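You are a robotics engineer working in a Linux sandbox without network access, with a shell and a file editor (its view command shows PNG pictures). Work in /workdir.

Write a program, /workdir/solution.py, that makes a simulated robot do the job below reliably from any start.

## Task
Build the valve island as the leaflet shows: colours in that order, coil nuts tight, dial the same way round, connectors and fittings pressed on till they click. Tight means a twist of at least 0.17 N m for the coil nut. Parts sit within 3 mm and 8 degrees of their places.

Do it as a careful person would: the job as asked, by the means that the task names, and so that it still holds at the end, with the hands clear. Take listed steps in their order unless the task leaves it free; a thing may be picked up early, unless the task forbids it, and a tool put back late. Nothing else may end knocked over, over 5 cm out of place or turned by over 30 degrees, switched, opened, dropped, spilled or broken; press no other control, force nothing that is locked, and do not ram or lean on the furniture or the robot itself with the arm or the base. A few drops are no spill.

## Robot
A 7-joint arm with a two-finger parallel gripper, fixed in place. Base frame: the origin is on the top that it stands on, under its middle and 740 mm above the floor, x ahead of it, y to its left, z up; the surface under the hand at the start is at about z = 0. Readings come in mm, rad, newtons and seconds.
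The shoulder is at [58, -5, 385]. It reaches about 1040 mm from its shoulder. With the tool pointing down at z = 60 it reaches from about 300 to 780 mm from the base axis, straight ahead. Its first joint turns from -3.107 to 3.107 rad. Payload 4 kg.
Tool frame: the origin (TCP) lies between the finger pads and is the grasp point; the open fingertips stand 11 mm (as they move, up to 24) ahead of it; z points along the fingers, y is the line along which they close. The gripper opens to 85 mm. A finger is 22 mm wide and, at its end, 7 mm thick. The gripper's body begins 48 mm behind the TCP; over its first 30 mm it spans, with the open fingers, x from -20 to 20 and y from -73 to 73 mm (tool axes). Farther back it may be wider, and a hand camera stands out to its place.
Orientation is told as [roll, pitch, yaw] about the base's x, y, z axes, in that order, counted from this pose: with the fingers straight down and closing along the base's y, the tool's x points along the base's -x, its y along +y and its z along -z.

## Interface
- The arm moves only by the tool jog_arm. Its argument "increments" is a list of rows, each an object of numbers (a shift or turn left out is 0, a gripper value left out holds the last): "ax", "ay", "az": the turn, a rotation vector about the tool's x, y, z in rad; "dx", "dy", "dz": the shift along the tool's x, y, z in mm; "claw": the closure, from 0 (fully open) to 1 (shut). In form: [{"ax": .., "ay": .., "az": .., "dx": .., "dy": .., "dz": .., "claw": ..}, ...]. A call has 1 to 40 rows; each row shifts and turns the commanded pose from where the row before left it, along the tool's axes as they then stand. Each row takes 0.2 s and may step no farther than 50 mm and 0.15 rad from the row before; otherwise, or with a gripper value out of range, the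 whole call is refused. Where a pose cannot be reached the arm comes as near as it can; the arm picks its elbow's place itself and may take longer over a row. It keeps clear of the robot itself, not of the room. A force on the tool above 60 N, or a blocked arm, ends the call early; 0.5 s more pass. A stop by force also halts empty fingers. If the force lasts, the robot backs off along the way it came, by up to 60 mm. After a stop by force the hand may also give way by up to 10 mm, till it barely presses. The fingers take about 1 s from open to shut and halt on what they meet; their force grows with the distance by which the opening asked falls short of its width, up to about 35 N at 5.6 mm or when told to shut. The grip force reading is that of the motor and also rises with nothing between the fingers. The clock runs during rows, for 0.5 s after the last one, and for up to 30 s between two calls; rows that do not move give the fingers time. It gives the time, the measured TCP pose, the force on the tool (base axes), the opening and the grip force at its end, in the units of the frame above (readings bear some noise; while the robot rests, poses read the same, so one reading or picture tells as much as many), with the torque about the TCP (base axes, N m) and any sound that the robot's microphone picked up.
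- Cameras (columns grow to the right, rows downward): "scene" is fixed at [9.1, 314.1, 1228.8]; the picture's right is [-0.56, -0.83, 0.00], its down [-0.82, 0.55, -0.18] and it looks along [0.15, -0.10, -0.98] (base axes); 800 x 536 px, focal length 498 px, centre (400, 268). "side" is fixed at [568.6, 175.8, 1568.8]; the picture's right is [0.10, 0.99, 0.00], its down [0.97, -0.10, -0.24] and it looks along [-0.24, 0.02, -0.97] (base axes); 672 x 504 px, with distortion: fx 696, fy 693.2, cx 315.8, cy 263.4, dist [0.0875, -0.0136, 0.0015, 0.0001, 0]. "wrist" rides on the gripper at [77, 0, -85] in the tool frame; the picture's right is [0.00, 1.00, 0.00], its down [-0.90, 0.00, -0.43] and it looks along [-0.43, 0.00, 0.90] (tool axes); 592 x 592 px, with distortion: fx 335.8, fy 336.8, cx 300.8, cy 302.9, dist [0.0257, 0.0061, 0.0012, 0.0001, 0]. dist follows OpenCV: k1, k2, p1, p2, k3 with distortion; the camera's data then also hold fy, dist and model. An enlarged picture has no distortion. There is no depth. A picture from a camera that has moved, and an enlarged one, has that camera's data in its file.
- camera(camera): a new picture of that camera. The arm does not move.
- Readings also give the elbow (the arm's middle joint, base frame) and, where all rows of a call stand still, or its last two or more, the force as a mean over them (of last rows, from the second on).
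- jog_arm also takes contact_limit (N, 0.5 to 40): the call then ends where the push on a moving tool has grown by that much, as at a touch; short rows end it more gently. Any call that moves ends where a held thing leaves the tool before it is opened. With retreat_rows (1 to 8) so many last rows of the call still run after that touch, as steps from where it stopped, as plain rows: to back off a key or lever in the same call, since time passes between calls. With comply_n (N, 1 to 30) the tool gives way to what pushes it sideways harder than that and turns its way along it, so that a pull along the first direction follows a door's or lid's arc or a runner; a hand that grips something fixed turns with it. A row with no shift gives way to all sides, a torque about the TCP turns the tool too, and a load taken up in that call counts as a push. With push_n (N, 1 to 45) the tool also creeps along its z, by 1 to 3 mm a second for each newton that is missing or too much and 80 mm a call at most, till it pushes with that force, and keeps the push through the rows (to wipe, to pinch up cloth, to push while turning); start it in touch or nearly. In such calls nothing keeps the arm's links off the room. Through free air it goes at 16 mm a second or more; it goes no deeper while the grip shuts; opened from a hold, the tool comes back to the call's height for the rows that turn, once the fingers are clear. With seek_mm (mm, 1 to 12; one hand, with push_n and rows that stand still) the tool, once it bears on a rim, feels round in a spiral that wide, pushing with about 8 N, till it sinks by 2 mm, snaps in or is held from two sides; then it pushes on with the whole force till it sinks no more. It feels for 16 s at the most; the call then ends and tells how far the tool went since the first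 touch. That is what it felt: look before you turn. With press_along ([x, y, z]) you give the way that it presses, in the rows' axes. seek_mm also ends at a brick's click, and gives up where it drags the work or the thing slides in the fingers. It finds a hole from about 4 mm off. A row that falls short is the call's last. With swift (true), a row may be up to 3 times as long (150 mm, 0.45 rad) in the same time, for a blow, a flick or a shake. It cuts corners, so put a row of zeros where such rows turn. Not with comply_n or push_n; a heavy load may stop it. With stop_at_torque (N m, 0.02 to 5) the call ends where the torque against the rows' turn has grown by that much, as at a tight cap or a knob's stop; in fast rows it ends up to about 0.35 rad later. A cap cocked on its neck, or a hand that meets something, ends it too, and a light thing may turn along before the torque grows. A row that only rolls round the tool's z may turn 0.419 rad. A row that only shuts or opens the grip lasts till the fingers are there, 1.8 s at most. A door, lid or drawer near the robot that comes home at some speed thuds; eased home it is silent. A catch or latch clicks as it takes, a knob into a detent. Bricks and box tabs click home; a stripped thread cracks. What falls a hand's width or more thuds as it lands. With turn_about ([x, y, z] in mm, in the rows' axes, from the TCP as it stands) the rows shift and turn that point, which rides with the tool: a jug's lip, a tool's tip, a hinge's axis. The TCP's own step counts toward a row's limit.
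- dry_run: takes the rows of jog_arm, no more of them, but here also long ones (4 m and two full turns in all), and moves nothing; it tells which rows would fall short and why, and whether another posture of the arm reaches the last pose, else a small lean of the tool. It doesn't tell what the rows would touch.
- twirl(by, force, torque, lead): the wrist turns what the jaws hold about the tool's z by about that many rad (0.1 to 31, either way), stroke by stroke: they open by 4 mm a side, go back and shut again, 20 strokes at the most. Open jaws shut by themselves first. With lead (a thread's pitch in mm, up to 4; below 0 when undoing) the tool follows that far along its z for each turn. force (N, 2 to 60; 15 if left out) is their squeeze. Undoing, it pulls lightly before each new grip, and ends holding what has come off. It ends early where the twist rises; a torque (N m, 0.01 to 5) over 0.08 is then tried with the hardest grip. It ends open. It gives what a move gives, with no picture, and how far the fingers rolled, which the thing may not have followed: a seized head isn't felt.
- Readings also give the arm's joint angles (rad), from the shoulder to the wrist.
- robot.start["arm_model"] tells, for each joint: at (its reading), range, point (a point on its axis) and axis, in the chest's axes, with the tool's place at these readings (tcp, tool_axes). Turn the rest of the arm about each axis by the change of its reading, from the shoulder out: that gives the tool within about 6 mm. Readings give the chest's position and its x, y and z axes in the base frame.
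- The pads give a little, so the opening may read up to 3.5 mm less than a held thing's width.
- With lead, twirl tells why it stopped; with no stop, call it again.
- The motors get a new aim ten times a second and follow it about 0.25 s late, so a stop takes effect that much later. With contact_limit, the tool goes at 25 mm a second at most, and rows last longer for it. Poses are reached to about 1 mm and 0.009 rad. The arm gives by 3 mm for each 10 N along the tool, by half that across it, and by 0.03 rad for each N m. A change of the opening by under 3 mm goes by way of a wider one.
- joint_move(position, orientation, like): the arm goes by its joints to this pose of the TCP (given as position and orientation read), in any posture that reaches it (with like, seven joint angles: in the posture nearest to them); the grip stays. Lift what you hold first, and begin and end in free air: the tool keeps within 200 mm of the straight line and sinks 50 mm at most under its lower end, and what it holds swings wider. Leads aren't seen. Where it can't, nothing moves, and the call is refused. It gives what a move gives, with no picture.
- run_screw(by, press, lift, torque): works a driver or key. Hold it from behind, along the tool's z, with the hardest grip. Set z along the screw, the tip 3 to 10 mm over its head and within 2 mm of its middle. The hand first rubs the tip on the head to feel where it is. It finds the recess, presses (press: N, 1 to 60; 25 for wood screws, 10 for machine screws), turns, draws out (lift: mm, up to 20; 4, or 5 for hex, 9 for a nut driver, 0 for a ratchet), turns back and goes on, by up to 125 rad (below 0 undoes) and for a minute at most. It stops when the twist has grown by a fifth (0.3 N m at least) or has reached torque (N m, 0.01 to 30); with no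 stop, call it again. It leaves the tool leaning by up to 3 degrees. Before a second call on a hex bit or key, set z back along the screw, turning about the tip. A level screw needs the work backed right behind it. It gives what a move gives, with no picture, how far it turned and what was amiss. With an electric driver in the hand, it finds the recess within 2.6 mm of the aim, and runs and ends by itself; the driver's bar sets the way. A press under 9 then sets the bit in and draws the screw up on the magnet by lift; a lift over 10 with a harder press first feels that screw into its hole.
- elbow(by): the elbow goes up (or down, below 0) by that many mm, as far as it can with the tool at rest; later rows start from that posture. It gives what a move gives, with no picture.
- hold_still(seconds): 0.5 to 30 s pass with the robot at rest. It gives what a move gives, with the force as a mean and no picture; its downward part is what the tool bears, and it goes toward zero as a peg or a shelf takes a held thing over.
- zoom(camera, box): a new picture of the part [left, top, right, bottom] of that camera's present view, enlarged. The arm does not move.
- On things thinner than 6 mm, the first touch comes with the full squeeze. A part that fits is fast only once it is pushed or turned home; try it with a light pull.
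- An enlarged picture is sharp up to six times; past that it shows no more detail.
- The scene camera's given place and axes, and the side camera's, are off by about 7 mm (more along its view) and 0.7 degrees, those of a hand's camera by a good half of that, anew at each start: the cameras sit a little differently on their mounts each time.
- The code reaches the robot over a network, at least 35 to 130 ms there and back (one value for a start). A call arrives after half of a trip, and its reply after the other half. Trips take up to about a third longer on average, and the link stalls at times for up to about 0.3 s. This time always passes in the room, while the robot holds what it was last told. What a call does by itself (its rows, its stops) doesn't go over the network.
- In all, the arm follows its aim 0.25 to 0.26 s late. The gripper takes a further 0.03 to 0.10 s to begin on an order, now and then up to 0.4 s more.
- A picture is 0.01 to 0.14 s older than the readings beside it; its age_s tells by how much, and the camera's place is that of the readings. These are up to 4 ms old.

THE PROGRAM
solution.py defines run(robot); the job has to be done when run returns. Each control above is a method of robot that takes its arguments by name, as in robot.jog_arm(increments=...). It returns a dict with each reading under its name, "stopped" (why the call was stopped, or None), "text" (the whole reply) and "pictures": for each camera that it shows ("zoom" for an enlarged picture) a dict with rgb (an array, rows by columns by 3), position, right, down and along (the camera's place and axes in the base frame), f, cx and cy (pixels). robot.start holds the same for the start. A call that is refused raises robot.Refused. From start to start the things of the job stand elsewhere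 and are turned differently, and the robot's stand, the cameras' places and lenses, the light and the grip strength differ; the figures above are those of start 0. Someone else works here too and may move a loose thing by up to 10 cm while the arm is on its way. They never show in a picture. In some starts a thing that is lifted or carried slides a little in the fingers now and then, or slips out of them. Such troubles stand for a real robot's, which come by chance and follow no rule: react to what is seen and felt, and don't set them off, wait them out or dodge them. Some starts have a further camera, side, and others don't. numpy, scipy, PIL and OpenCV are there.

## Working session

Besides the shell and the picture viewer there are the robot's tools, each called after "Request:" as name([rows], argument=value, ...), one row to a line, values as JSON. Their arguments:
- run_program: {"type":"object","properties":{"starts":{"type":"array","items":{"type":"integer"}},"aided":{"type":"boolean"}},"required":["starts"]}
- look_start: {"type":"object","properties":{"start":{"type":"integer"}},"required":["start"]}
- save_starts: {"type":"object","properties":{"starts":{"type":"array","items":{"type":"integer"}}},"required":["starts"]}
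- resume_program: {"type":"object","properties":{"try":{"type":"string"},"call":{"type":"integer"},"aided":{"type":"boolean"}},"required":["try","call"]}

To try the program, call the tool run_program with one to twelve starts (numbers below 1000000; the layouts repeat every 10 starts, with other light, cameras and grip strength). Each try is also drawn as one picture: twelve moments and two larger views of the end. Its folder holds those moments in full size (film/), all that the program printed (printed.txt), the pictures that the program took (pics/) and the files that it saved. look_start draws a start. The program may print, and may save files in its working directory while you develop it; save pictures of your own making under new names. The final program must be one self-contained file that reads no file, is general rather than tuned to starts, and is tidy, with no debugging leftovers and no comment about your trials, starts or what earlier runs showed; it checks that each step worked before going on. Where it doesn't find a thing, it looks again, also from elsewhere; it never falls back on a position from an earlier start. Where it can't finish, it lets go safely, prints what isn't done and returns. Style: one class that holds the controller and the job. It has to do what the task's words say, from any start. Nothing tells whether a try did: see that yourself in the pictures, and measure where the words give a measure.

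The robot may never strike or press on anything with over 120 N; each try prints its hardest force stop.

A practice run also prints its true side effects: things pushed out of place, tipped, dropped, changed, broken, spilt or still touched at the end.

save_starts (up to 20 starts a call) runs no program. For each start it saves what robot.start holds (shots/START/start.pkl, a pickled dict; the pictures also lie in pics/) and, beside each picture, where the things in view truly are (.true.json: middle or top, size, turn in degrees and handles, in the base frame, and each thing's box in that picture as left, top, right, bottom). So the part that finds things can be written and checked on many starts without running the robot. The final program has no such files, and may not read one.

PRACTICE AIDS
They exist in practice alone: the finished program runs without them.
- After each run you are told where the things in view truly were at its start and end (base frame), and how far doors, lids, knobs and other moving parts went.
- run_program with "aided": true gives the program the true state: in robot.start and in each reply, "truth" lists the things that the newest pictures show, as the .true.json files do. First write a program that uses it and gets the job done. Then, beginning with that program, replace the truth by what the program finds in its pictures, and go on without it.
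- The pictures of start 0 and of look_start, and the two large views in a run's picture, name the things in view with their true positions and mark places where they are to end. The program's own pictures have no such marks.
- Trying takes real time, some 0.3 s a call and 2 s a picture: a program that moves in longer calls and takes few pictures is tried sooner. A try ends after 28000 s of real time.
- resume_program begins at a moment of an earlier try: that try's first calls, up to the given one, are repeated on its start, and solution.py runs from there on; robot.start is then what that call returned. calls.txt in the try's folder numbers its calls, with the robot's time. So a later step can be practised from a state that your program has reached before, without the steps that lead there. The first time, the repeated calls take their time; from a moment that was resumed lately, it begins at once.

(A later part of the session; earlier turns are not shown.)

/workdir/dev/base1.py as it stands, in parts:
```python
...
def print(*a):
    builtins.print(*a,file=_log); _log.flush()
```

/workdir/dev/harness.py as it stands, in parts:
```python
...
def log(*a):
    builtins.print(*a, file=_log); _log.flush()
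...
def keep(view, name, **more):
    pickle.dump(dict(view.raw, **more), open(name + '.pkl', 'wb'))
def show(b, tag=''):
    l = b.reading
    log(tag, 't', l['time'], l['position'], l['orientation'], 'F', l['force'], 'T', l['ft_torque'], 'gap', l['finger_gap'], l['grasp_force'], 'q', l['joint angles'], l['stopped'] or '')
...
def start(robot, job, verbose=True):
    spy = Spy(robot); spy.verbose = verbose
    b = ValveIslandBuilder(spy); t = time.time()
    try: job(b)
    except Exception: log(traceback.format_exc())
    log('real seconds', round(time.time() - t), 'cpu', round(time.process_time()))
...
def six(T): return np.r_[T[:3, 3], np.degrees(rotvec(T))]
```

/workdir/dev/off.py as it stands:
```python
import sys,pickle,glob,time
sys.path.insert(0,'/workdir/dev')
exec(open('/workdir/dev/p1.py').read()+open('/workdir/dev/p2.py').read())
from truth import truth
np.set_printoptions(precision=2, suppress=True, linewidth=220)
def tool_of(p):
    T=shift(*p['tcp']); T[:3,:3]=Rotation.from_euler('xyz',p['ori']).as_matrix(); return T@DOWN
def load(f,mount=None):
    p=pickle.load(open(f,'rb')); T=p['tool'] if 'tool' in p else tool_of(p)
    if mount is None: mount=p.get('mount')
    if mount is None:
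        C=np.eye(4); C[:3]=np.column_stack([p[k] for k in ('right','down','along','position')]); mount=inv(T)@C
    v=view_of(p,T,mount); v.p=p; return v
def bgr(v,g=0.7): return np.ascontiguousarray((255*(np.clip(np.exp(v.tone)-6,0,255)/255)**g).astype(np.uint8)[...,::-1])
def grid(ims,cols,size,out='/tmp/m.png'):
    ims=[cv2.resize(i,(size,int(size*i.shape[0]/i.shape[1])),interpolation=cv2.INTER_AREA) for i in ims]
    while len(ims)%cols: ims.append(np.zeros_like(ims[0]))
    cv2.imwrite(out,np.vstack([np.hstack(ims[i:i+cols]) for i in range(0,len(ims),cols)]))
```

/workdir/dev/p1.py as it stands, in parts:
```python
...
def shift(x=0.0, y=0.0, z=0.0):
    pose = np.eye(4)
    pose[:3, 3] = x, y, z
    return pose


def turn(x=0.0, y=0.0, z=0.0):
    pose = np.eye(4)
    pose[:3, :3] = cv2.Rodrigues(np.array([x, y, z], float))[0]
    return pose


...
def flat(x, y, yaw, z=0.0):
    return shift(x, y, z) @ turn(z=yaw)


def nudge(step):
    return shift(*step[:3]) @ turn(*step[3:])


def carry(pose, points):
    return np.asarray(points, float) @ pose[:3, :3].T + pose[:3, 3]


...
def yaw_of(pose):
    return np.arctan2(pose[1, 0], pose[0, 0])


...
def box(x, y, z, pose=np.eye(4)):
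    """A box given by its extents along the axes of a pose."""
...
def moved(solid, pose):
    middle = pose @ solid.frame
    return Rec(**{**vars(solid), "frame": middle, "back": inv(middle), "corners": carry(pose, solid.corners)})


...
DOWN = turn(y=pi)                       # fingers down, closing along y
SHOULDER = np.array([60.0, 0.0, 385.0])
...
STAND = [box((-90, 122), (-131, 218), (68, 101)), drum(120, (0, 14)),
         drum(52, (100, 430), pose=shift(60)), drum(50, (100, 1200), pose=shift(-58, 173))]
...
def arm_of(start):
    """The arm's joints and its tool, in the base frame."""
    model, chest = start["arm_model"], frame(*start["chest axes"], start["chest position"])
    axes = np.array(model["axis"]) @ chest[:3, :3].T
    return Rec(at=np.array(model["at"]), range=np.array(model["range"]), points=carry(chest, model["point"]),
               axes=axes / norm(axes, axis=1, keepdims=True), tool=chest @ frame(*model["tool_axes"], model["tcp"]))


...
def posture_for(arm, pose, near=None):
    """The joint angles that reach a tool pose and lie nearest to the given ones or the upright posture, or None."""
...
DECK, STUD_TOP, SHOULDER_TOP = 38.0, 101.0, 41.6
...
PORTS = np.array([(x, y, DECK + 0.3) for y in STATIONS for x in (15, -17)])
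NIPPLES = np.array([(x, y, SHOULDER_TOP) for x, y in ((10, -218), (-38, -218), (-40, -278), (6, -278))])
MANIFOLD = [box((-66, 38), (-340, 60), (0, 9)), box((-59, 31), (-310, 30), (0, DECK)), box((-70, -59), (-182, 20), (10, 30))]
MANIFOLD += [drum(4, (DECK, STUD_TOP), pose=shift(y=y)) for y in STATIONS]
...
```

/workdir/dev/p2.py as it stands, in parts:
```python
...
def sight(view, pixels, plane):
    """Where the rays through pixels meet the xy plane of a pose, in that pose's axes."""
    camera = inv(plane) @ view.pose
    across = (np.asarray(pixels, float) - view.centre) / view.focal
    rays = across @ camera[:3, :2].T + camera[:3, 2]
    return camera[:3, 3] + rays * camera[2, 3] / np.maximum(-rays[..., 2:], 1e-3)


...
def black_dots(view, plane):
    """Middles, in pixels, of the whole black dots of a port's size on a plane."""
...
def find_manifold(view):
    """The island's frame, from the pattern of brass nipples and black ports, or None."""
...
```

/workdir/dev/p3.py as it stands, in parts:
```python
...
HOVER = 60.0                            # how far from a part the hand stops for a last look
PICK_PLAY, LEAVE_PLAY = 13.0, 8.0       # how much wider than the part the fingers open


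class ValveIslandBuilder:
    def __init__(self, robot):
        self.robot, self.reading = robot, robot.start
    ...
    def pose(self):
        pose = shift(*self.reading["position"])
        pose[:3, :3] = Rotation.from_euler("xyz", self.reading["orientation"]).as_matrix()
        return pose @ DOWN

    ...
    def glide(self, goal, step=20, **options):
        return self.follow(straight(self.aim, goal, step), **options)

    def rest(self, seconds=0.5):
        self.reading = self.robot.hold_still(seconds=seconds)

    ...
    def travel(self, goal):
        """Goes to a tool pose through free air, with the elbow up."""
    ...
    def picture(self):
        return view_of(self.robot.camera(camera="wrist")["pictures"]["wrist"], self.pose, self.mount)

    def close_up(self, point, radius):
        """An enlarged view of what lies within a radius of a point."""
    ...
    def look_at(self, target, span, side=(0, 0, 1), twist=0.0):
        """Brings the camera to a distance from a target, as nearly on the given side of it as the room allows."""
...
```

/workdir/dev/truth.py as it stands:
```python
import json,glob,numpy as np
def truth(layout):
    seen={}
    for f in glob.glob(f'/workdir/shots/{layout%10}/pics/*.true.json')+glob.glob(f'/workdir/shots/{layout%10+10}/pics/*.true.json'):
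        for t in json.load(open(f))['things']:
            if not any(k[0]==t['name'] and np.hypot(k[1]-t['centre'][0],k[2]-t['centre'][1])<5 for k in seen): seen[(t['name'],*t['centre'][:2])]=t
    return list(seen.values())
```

```bash
cd /workdir
ls runs/004_start0 | head -40; cat > /tmp/a.py <<'E'
import sys,json; sys.path.insert(0,'dev')
from off import *
for s in range(20):
    st=pickle.load(open(f'shots/{s}/start.pkl','rb')); print(s,st['position'],st['orientation'],list(st['pictures']),st['pictures']['wrist']['rgb'].shape,round(st['pictures']['wrist']['f']), np.round(st['pictures']['scene']['position']))
ims=[]
for f in sorted(glob.glob('runs/004_start0/p??.pkl')):
    v=load(f); print(f,v.eye,v.focal); ims.append(bgr(v))
grid(ims,5,380)
E
python3 /tmp/a.py
```

```text
a.pkl
b.pkl
calls.txt
film
film.png
p00.pkl
p01.pkl
p02.pkl
p10.pkl
p11.pkl
p12.pkl
p20.pkl
p21.pkl
p22.pkl
pics
printed.txt
solution.py
0 [512.2, 67.6, 299.9] [0.0, 0.0, 0.0] ['scene', 'wrist', 'side'] (592, 592, 3) 336 [   9.  314. 1229.]
1 [465.5, -196.9, 361.6] [0.0, -0.001, 0.0] ['scene', 'wrist', 'side'] (592, 592, 3) 336 [-257.  634. 1013.]
2 [517.5, 166.6, 305.1] [0.0, 0.0, 0.0] ['scene', 'wrist', 'side'] (592, 592, 3) 336 [-300.  789.  850.]
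3 [503.5, 236.3, 320.5] [0.0, 0.0, 0.0] ['scene', 'wrist', 'side'] (592, 592, 3) 336 [ 576. -680.  977.]
4 [483.2, 248.2, 325.8] [0.0, 0.0, 0.0] ['scene', 'wrist', 'side'] (592, 592, 3) 336 [-283. -482.  924.]
5 [454.9, 297.3, 351.8] [0.0, 0.0, 0.0] ['scene', 'wrist', 'side'] (592, 592, 3) 336 [ 220. -496.  708.]
6 [534.6, -97.3, 296.5] [0.0, 0.0, 0.0] ['scene', 'wrist', 'side'] (592, 592, 3) 336 [-120. -124. 1208.]
7 [435.5, 148.4, 365.3] [0.0, -0.002, 0.0] ['scene', 'wrist', 'side'] (592, 592, 3) 336 [ -75.  732. 1035.]
8 [436.8, 143.6, 381.8] [0.0, 0.0, 0.0] ['scene', 'wrist', 'side'] (592, 592, 3) 336 [-330.   51. 1535.]
9 [334.2, 315.9, 383.4] [0.0, 0.0, 0.0] ['scene', 'wrist', 'side'] (592, 592, 3) 336 [-406.  756. 1306.]
10 [358.4, 417.5, 313.3] [0.0, 0.0, 0.0] ['scene', 'wrist', 'side'] (592, 592, 3) 336 [ 409. -388. 1062.]
11 [478.0, 263.5, 283.6] [0.0, 0.0, 0.0] ['scene', 'wrist', 'side'] (592, 592, 3) 336 [-385.  718.  853.]
12 [464.9, 43.3, 331.8] [0.0, -0.002, -0.002] ['scene', 'wrist', 'side'] (592, 592, 3) 336 [-369.  751. 1325.]
13 [508.5, 86.7, 333.7] [0.0, 0.0, 0.0] ['scene', 'wrist', 'side'] (592, 592, 3) 336 [-320. -693.  882.]
14 [499.0, -229.4, 305.7] [0.0, 0.0, 0.0] ['scene', 'wrist', 'side'] (592, 592, 3) 336 [ 511.  357. 1157.]
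15 [423.7, -198.1, 385.0] [0.0, 0.0, 0.0] ['scene', 'wrist', 'side'] (592, 592, 3) 336 [ 144. -281. 1588.]
16 [369.1, -371.1, 375.9] [0.0, 0.0, 0.0] ['scene', 'wrist', 'side'] (592, 592, 3) 336 [-311. -693. 1324.]
17 [146.9, 435.7, 349.9] [0.0, 0.0, 0.0] ['scene', 'wrist', 'side'] (592, 592, 3) 336 [221. 647. 708.]
18 [283.6, 342.9, 346.3] [0.0, 0.0, 0.0] ['scene', 'wrist', 'side'] (592, 592, 3) 336 [-274. -592. 1347.]
19 [497.1, -101.8, 298.4] [0.0, -0.002, 0.0] ['scene', 'wrist', 'side'] (592, 592, 3) 336 [-511.  796. 1226.]
runs/004_start0/p00.pkl [309.8 131.4 355.2] [1434.8 1434.8]
runs/004_start0/p01.pkl [309.8 131.4 355.1] [1426.5 1426.5]
runs/004_start0/p02.pkl [309.8 131.4 355.1] [1434.8 1434.8]
runs/004_start0/p10.pkl [309.9 131.4 355.1] [1433.1 1433.1]
runs/004_start0/p11.pkl [309.9 131.4 355.1] [1421.5 1421.5]
runs/004_start0/p12.pkl [310.  131.4 355.1] [1433.1 1433.1]
runs/004_start0/p20.pkl [310.  131.4 355.1] [1427.3 1427.3]
runs/004_start0/p21.pkl [310.  131.4 355.1] [1421.5 1421.5]
runs/004_start0/p22.pkl [310.2 131.4 355. ] [1427.3 1427.3]
```

View /tmp/m.png

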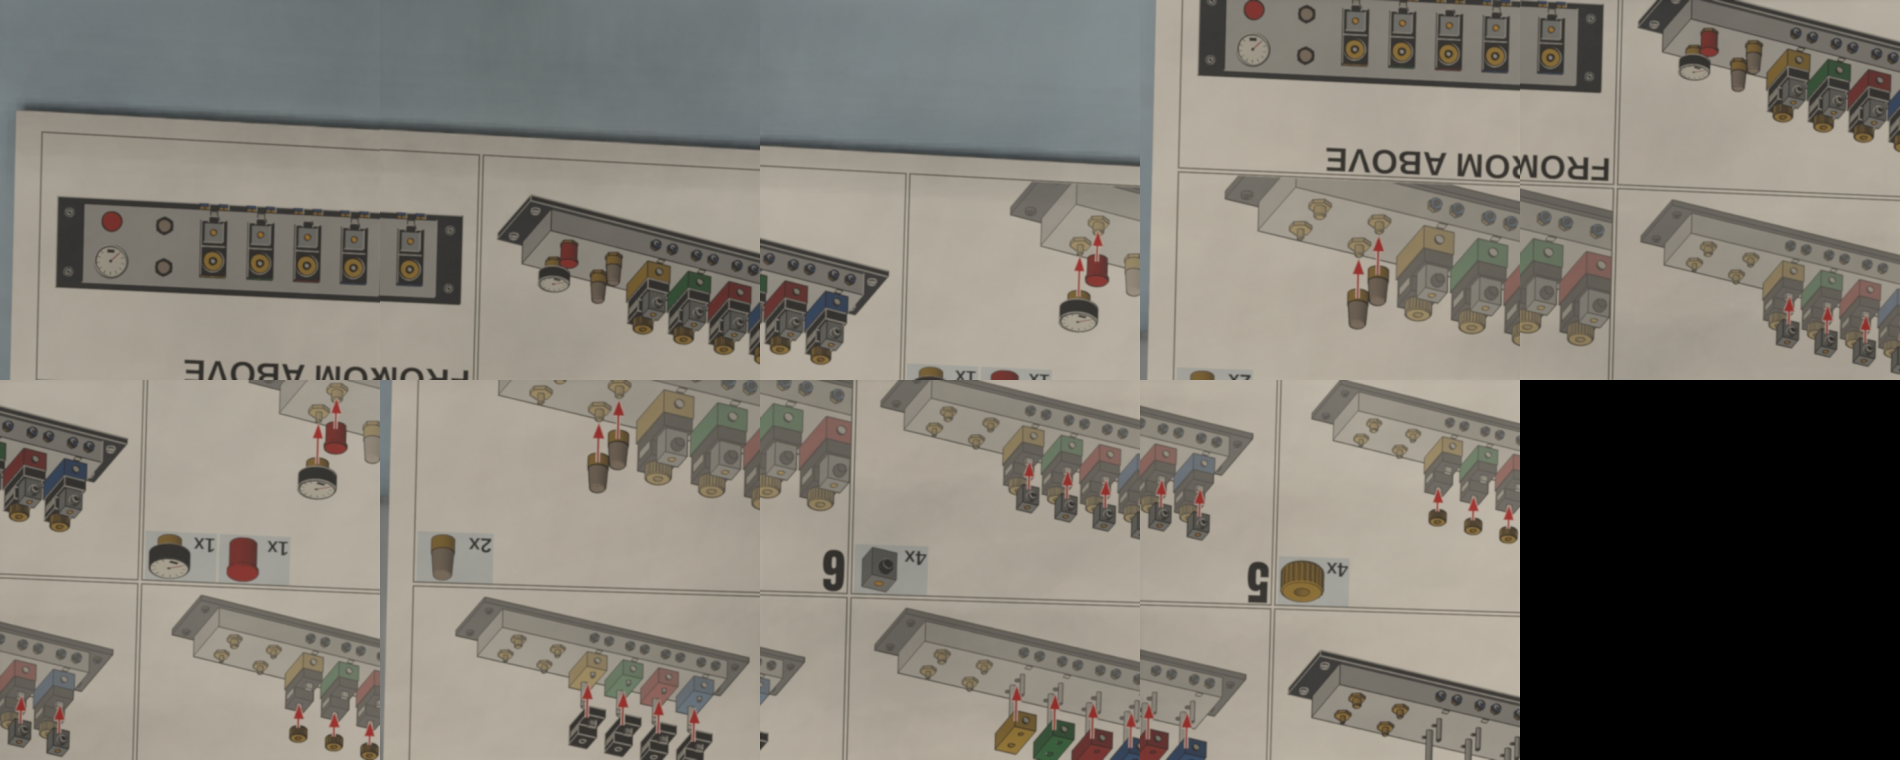

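```bash
cd /workdir; cat > /tmp/a.py <<'E'
import sys,json; sys.path.insert(0,'dev')
from off import *
for f in sorted(glob.glob('runs/009_start20/s?.pkl')):
    v=load(f); print(f,v.tool[:3,3],np.degrees(yaw_of(v.tool@DOWN)),v.eye,v.pose[:3,2])
ims=[]
for s in range(20,30):
    for k in (4,5):
        v=load(f'runs/009_start{s}/s{k}.pkl'); ims.append(bgr(v))
grid(ims,5,380)
E
python3 /tmp/a.py; cat shots/0/pics/*scene*.true.json | head -c 600
```

```text
runs/009_start20/s0.pkl [417.8 131.  339. ] -160.02711218003893 [490.2 155.7 423.5] [-0.4  -0.15 -0.9 ]
runs/009_start20/s1.pkl [443.5 381.1 342.6] -135.10344809184812 [515.3 450.8 396.3] [-0.51 -0.5  -0.7 ]
runs/009_start20/s2.pkl [246.7 328.1 337.9] -120.09195385942056 [285.5 393.2 422.6] [-0.22 -0.37 -0.9 ]
runs/009_start20/s3.pkl [201.1 520.9 339.7] -105.08045962699299 [227.2 616.9 393.3] [-0.18 -0.69 -0.7 ]
runs/009_start20/s4.pkl [ -5.4 375.  341. ] -79.92761242074984 [-18.8 449.8 425.2] [ 0.08 -0.43 -0.9 ]
runs/009_start20/s5.pkl [ 416.  -132.8  337.6] 160.19899951857818 [ 489.1 -160.6  422.1] [-0.41  0.15 -0.9 ]
runs/009_start20/s6.pkl [ 406.5 -410.8  339.7] 129.77494059713146 [ 471.9 -489.8  393.3] [-0.46  0.55 -0.7 ]
runs/009_start20/s7.pkl [ 252.7 -329.5  340.8] 120.09195385942056 [ 290.7 -397.4  425.7] [-0.21  0.37 -0.9 ]
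runs/009_start20/s8.pkl [  -4.4 -374.5  339.2] 80.21409131831524 [ -17.3 -451.7  424.3] [ 0.08  0.42 -0.9 ]
{"time_s": 0.0, "things": [{"name": "valve body", "centre": [174.0, 583.0, 12.0], "size": [30.0, 68.0, 24.0], "yaw": 109.0, "tilt": 0, "foot_top_z": [0.0, 24.0], "box": [254, 360, 285, 387]}, {"name": "solenoid coil", "centre": [76.0, 306.0, 15.0], "size": [28.0, 64.0, 30.0], "yaw": -141.0, "tilt": 0, "foot_top_z": [0.0, 30.0], "box": [380, 327, 399, 356]}, {"name": "valve body", "centre": [519.0, 460.0, 12.0], "size": [30.0, 68.0, 24.0], "yaw": -158.0, "tilt": 0, "foot_top_z": [0.0, 24.0], "box": [226, 213, 254, 242]}, {"name": "solenoid coil", "centre": [365.0, 431.0, 15.0], "size": [28.0, 6
```

View /tmp/m.png

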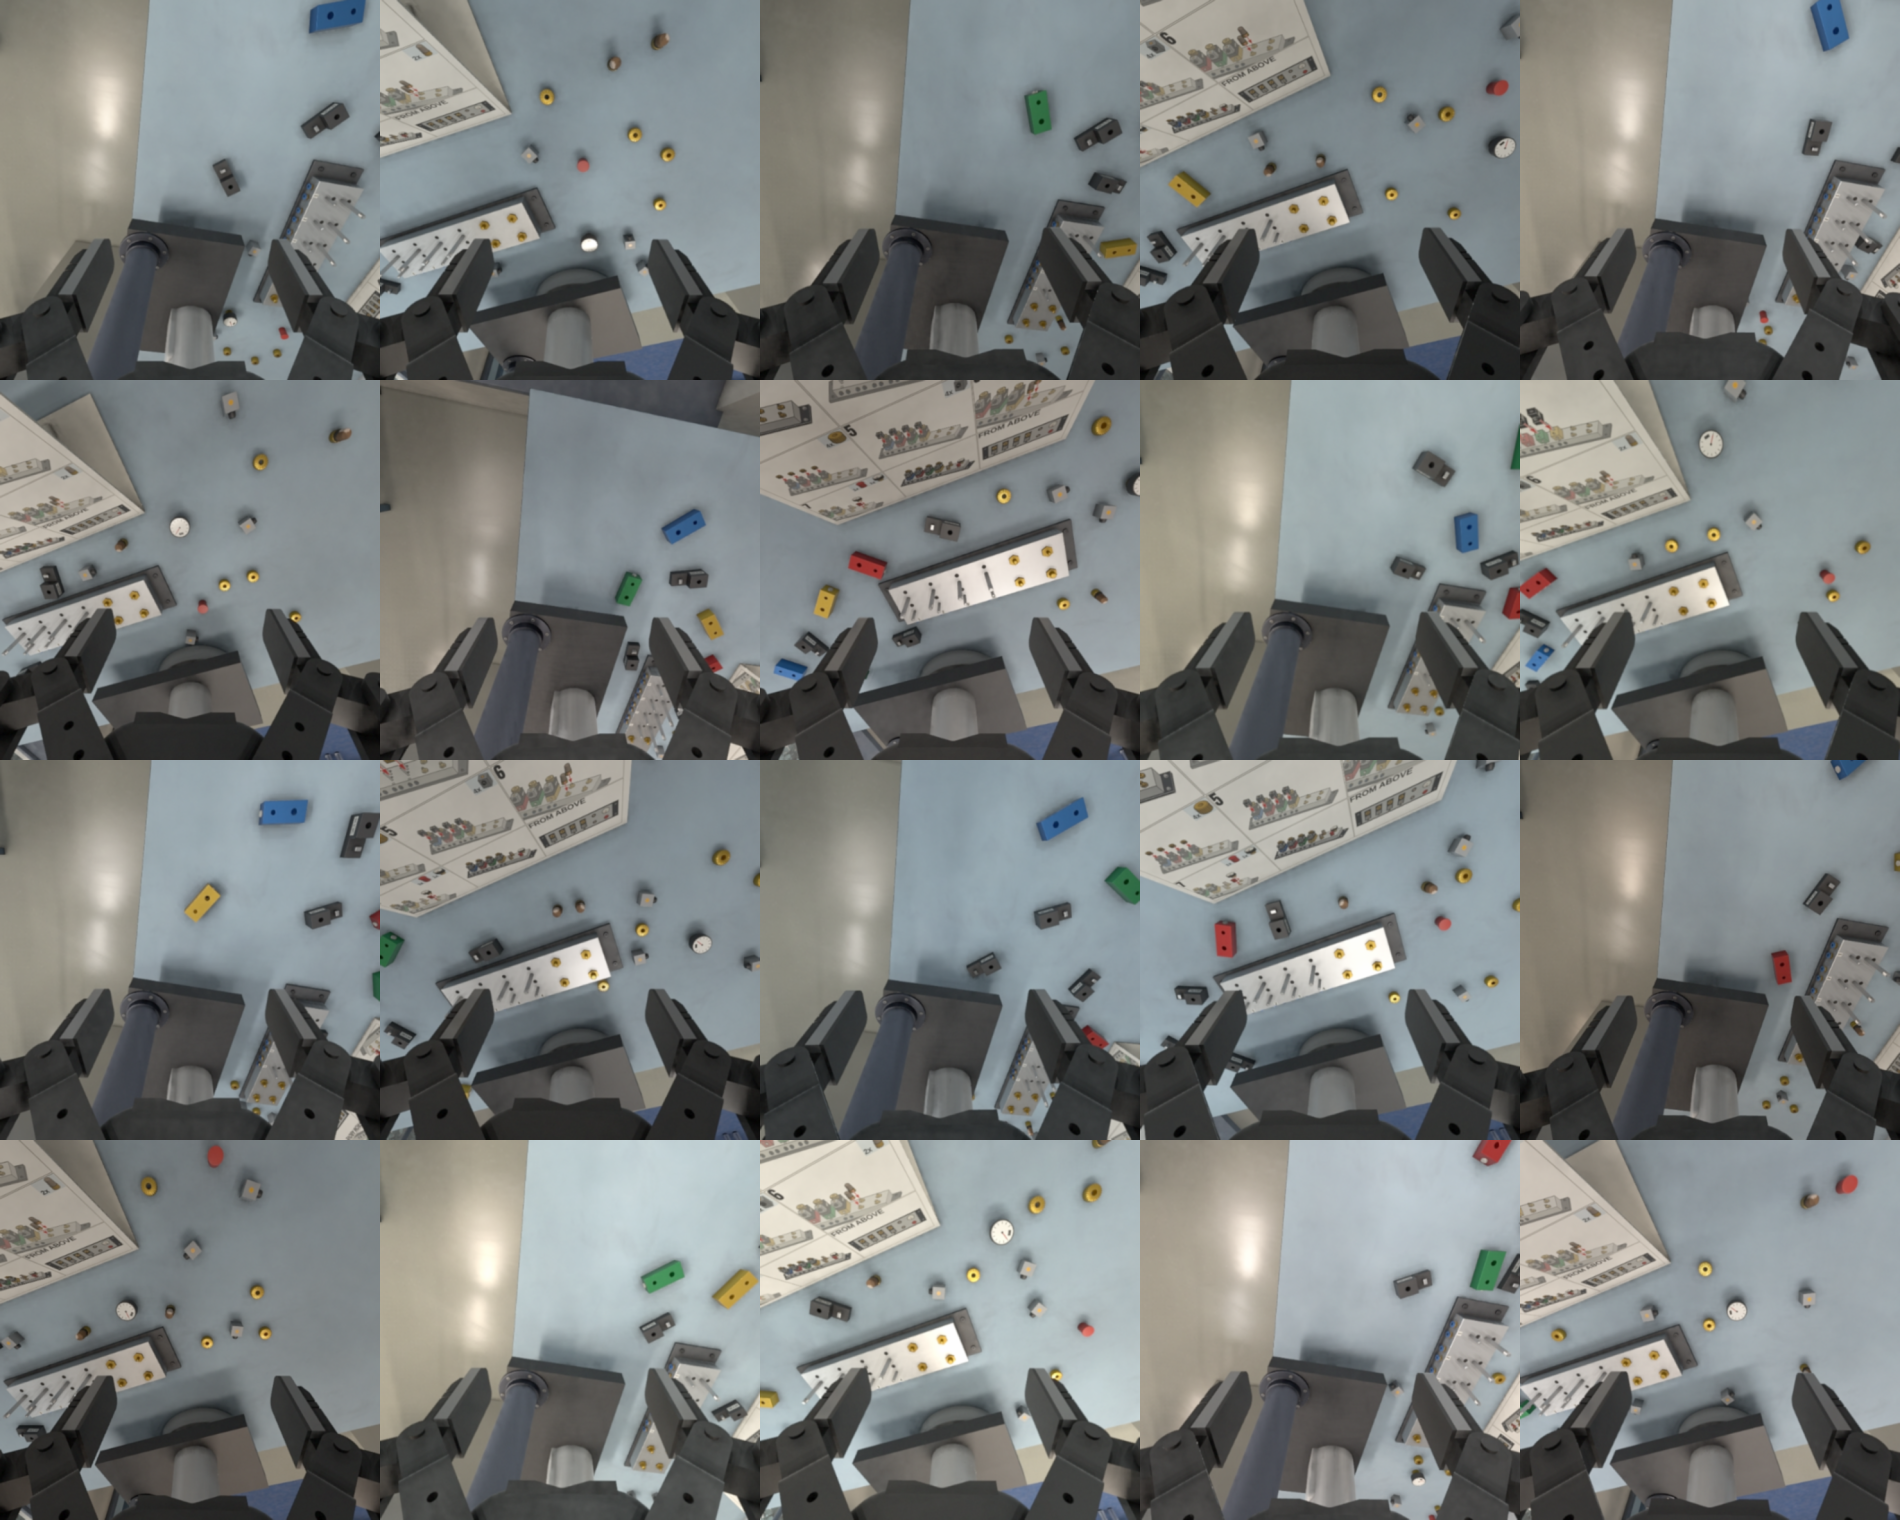

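```bash
cd /workdir; cat dev/cal0.py; cat dev/e1.py; python3 dev/cal0.py 2>&1 | tail -30; nproc
```

```text
exec(open('/workdir/dev/off.py').read())
fs=sorted(glob.glob('runs/010_start0/st*.pkl')+glob.glob('runs/010_start0/nip*.pkl')+glob.glob('runs/013_start0/stc*.pkl'))
vs=[load(f) for f in fs]; M0=vs[0].p['mount']; I0=flat(302,310,0)
obs=[]
for k,v in enumerate(vs):
    d=black_dots(v,shift(z=DECK))
    for u in d:
        P=sight(v,u,shift(z=DECK)); e=norm(carry(I0,PORTS)[:,:2]-P[:2],axis=1)
        if e.min()<12: obs.append((k,e.argmin(),u))
print(len(obs),np.bincount([o[0] for o in obs]))
def res(x):
    M=M0@nudge(x[:6]); I=flat(*x[6:9],x[9]); r=[]
    for k,j,u in obs:
        v=vs[k]; P=np.array([(15,15-x[10])[j%2],-(j//2)*x[11],DECK]); q=carry(inv(v.tool@M)@I,P)
        r+=list(((u-v.centre)/v.focal*q[2]-q[:2]))
    return np.array(r)
s=least_squares(res,np.r_[np.zeros(6),302,310,0,0,32,54],loss='soft_l1',f_scale=0.2,x_scale='jac'); x=s.x
print(x[:3],x[3:6]*1000,x[6:8],x[8]*1000,x[9:],s.fun.std())
for k in range(len(vs)):
    m=[o[0]==k for o in obs]
    if any(m): print(fs[k][-8:],s.fun.reshape(-1,2)[m].mean(0),s.fun.reshape(-1,2)[m].std(0))
pickle.dump((M0@nudge(x[:6]),flat(*x[6:9],x[9])),open('dev/cal0.pkl','wb'))
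print(M0@nudge(x[:6]))

def run(robot): start(robot, job)
def job(b):
    b.fixtures.append(box((430, 700), (-110, 370), (0, 275)))
    b.travel(shift(60) @ turn(z=0.4) @ flat(320, 0, pi, 340) @ DOWN); b.rest()
    m = find_manifold(b.picture()); log(m)
    b.fixtures += [moved(s, m) for s in MANIFOLD]
    def multi(name, P, span, radius, views):
        for k, (side, twist) in enumerate(views):
            try:
                t = time.time(); b.look_at(P, span, side, twist); log(f'{name}{k} {time.time()-t:.1f}')
                keep(b.close_up(P, radius), f'{name}{k}')
            except (RuntimeError, b.robot.Refused) as e: log(name, k, e)
    V = [((0, 0, 1), 0), ((0.1, 0.8, 1), -1.5), ((0.1, -0.8, 1), 1.5), ((0.55, 0, 1), 0), ((-0.4, 0.1, 1), 2.5)]
    multi('stc', carry(m, (-10, -81, 55)), 220, 80, V)
    V = [((0, 0, 1), 0), ((0.2, 1.0, 1), -1.5), ((0.2, -1.0, 1), 1.5), ((1.0, -0.3, 1), 0), ((-1.0, 0.1, 1), 2.5)]
    multi('body', np.array([373, 524, 12.]), 190, 48, V)
    multi('coil', np.array([218, 440, 12.]), 190, 48, V)
    goal = flat(330, 330, pi, 180) @ DOWN
    b.travel(goal)
    rng = np.random.default_rng(0); b.robot.verbose = False
    for k in range(6):
        g = shift(*rng.uniform(-3, 3, 3)) @ goal
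        for j in range(4):
            b.follow([g]); e = inv(g) @ b.pose; log('settle', k, j, e[:3, 3], rotvec(e) * 1000)
89 [0 0 4 0 0 3 6 8 4 5 4 5 4 8 5 2 7 6 7 6 5]
[-1.32 -0.36  2.25] [-6.2   2.05 -4.05] [302.02 310.17] 0.4191654143438802 [ 0.29 32.04 54.07] 0.13273323876439835
nip2.pkl [-0.09  0.09] [0.03 0.02]
nip5.pkl [-0.15 -0.11] [0.06 0.02]
sta0.pkl [-0.13 -0.07] [0.02 0.04]
sta1.pkl [-0.02  0.01] [0.05 0.04]
sta2.pkl [-0.13 -0.15] [0.04 0.03]
sta3.pkl [-0.02  0.02] [0.01 0.04]
sta4.pkl [-0.25 -0.07] [0.07 0.06]
stb0.pkl [ 0.15 -0.03] [0.02 0.03]
stb1.pkl [ 0.04 -0.1 ] [0.02 0.02]
stb2.pkl [-0.13 -0.13] [0.03 0.02]
stb3.pkl [ 0.15 -0.16] [0.06 0.02]
stb4.pkl [-0.02 -0.06] [0.01 0.  ]
stc0.pkl [0.11 0.07] [0.06 0.02]
stc1.pkl [-0.11  0.21] [0.05 0.02]
stc2.pkl [0.25 0.13] [0.05 0.02]
stc3.pkl [0.07 0.03] [0.04 0.02]
stc4.pkl [0.19 0.22] [0.07 0.05]
[[  0.01  -0.9   -0.44  74.86]
 [  1.     0.     0.    -0.91]
 [ -0.    -0.44   0.9  -82.61]
 [  0.     0.     0.     1.  ]]
2
```

```bash
cd /workdir; cat > dev/p4.py <<'E'

    # ------------------------------------------------------------ taking stock

    def overlook(self, bearing, radius=380.0, pitch=0.0):
        """Goes to a place high over the table, with the camera on the far side of the hand."""
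        self.travel(shift(*SHOULDER[:2]) @ turn(z=bearing) @ flat(radius, 0, pi, 350) @ turn(y=pitch) @ DOWN)
        self.rest()

    def find_island(self):
        for bearing, radius in ((0.3, 380), (-0.3, 380), (0, 420), (0.7, 400), (-0.7, 400), (1.2, 400), (-1.2, 400)):
            self.overlook(bearing, radius)
            self.island = find_manifold(self.picture())
            if self.island is not None:
                return
        raise RuntimeError("the manifold is not to be seen")

    def calibrate(self):
        """Sights the manifold's ports from all round, to fix its place and the camera's on the hand."""
        ports, sightings = carry(self.island, PORTS), []
        for side, span, twist in SIGHTINGS:
            self.look_at(ports.mean(0), span, self.island[:3, :3] @ side, twist)
            view = self.close_up(ports.mean(0), 95)
            for dot in black_dots(view, shift(z=DECK)):
                off = norm((ports - sight(view, dot, shift(z=DECK)))[:, :2], axis=1)
                if off.min() < 12:
                    sightings.append((view.tool, PORTS[off.argmin()], (dot - view.centre) / view.focal))

        def misses(change):
            mount, island = self.mount @ nudge(change[:6]), self.island @ flat(*change[6:])
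            seen = [(carry(inv(tool @ mount) @ island, port), ray) for tool, port, ray in sightings]
            return np.concatenate([point[:2] - ray * point[2] for point, ray in seen] + [change[:6] * [0.03, 0.03, 0.03, 15, 15, 15]])

        fit = least_squares(misses, np.zeros(9), loss="soft_l1", f_scale=0.25, x_scale="jac")
        self.mount, self.island = self.mount @ nudge(fit.x[:6]), self.island @ flat(*fit.x[6:])
        log('calibrated', len(sightings), fit.x[:3], fit.x[3:6] * 1000, six(self.island), fit.fun.std())
        return len({tuple(port) for _, port, _ in sightings}) == len(PORTS) and np.median(np.abs(fit.fun)) < 0.4
E
python3 - <<'E'
import re
s=open('/workdir/dev/p3.py').read()
s=s.replace('''how much wider than the part the fingers open
''','''how much wider than the part the fingers open
# Side, distance and turn of the hand from which the manifold's ports are sighted.
SIGHTINGS = [((-0.4, 0.2, 1), 230, 2.5), ((0.1, -0.7, 1), 200, 1.6), ((0, -0.2, 1), 290, 0.8), ((0.5, 0, 1), 200, 0),
             ((0, 0, 1), 190, 0), ((0.2, 0.3, 1), 290, -0.8), ((0.1, 0.7, 1), 200, -1.6), ((-0.4, -0.2, 1), 230, -2.5)]
''')
open('/workdir/dev/p3.py','w').write(s)
s=open('/workdir/dev/p1.py').read()
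s=s.replace("box((-66, 38), (-340, 60), (0, 9))","box((-66, 38), (-346, 62), (0, 9))")
open('/workdir/dev/p1.py','w').write(s)
E
cat > dev/mk.sh <<'E'
#!/bin/bash
cd /workdir; cat dev/p1.py dev/p2.py dev/p3.py dev/p4.py dev/harness.py "$@" > solution.py; python3 -m py_compile solution.py
E
cat > dev/e4.py <<'E'
def run(robot): start(robot, job)
def job(b):
    b.glide(shift(z=max(0, 350 - b.pose[2, 3])) @ b.aim, 40)
    b.fixtures = STAND + [box((-200, 900), (-900, 900), (0, 280))]
    b.find_island(); log('island', six(b.island))
    side = b.island[:3, :3] @ (-0.45, 0, 0.9)
    target = carry(b.island, (190, -140, 30))
    b.look_at(target, 430, side, 2.6); show(b)
    keep(b.picture(), 'page', island=b.island)
    keep(b.close_up(carry(b.island, (185, -140, 50)), 110), 'page1')
    keep(b.close_up(carry(b.island, (185, -280, 50)), 110), 'page2')
    b.fixtures = STAND + [moved(s, b.island) for s in MANIFOLD] + [box((125, 420), (-420, 140), (0, 130), b.island), box((190, 420), (-420, 140), (0, 280), b.island)]
    old = b.close_up; n = [0]
    def cu(*a):
        v = old(*a); keep(v, f'cal{n[0]}'); n[0] += 1; return v
    b.close_up = cu
    log(b.calibrate())
    k = 0
    for ring, bearings in (((380, 0), (1.6, 0.95, 0.32, -0.32, -0.95, -1.6)), ((470, 0.45), (-1.4, -0.75, 0, 0.75, 1.4))):
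        for bearing in bearings:
            b.overlook(bearing, *ring); keep(b.picture(), f's{k:02}', island=b.island); k += 1
E
dev/mk.sh dev/e4.py && cat > /tmp/a.py <<'E'
exec(open('/workdir/dev/off.py').read())
st=pickle.load(open('shots/0/start.pkl','rb')); arm=arm_of(st)
for ring, bearings in (((380, 0), (1.6, -1.6)), ((470, 0.45), (-1.4, 0)),((420,0),(0,))):
    for b in bearings:
        p=shift(*SHOULDER[:2]) @ turn(z=b) @ flat(ring[0], 0, pi, 350) @ turn(y=ring[1]) @ DOWN
        print(posture_for(arm,p), carry(p,(77,0,-85)), p[:3,:3]@(-0.43,0,0.9))
for s in range(20,30):
    print(s,[None if (m:=find_manifold(load(f'runs/009_start{s}/s{k}.pkl'))) is None else (m[:2,3].round().tolist(),round(yaw_of(m),3)) for k in (0,5,2,7)])
E
python3 /tmp/a.py
```

```text
[ 1.6   0.23  0.    1.78 -0.    1.13  0.  ] [ 46.66 456.81 435.  ] [ 0.01 -0.43 -0.9 ]
[-1.6   0.23  0.    1.78 -0.    1.13  0.  ] [  46.66 -456.81  435.  ] [ 0.01  0.43 -0.9 ]
[-1.4   0.17 -0.    1.97 -0.    0.55  0.01] [ 145.39 -495.05  460.03] [ 0. -0. -1.]
[-0.    0.17 -0.    1.98 -0.    0.55  0.01] [562.36  -0.   460.03] [ 0. -0. -1.]
[-0.    0.32  0.    1.66 -0.    1.16  0.  ] [557.  -0. 435.] [-0.43  0.   -0.9 ]
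20 [([301.0, 312.0], np.float64(-0.003)), ([305.0, 313.0], np.float64(-0.004)), ([299.0, 309.0], np.float64(-0.012)), None]
21 [([305.0, 210.0], np.float64(0.009)), ([301.0, 207.0], np.float64(0.011)), ([306.0, 214.0], np.float64(0.007)), None]
22 [([302.0, 309.0], np.float64(0.002)), ([304.0, 302.0], np.float64(0.001)), None, None]
23 [([297.0, 9.0], np.float64(0.001)), ([297.0, 11.0], np.float64(0.006)), None, ([297.0, 13.0], np.float64(0.002))]
24 [([304.0, 210.0], np.float64(0.002)), ([304.0, 211.0], np.float64(0.003)), ([305.0, 209.0], np.float64(-0.005)), None]
25 [([302.0, 165.0], np.float64(0.008)), ([304.0, 162.0], np.float64(0.004)), None, None]
26 [([303.0, 118.0], np.float64(0.01)), ([305.0, 116.0], np.float64(0.011)), None, None]
27 [([306.0, 308.0], np.float64(0.004)), ([305.0, 302.0], np.float64(0.002)), ([306.0, 311.0], np.float64(0.001)), None]
28 [([305.0, 214.0], np.float64(0.001)), ([307.0, 208.0], np.float64(0.001)), None, None]
29 [([307.0, 310.0], np.float64(-0.006)), ([309.0, 305.0], np.float64(-0.009)), ([304.0, 311.0], np.float64(-0.007)), None]
```

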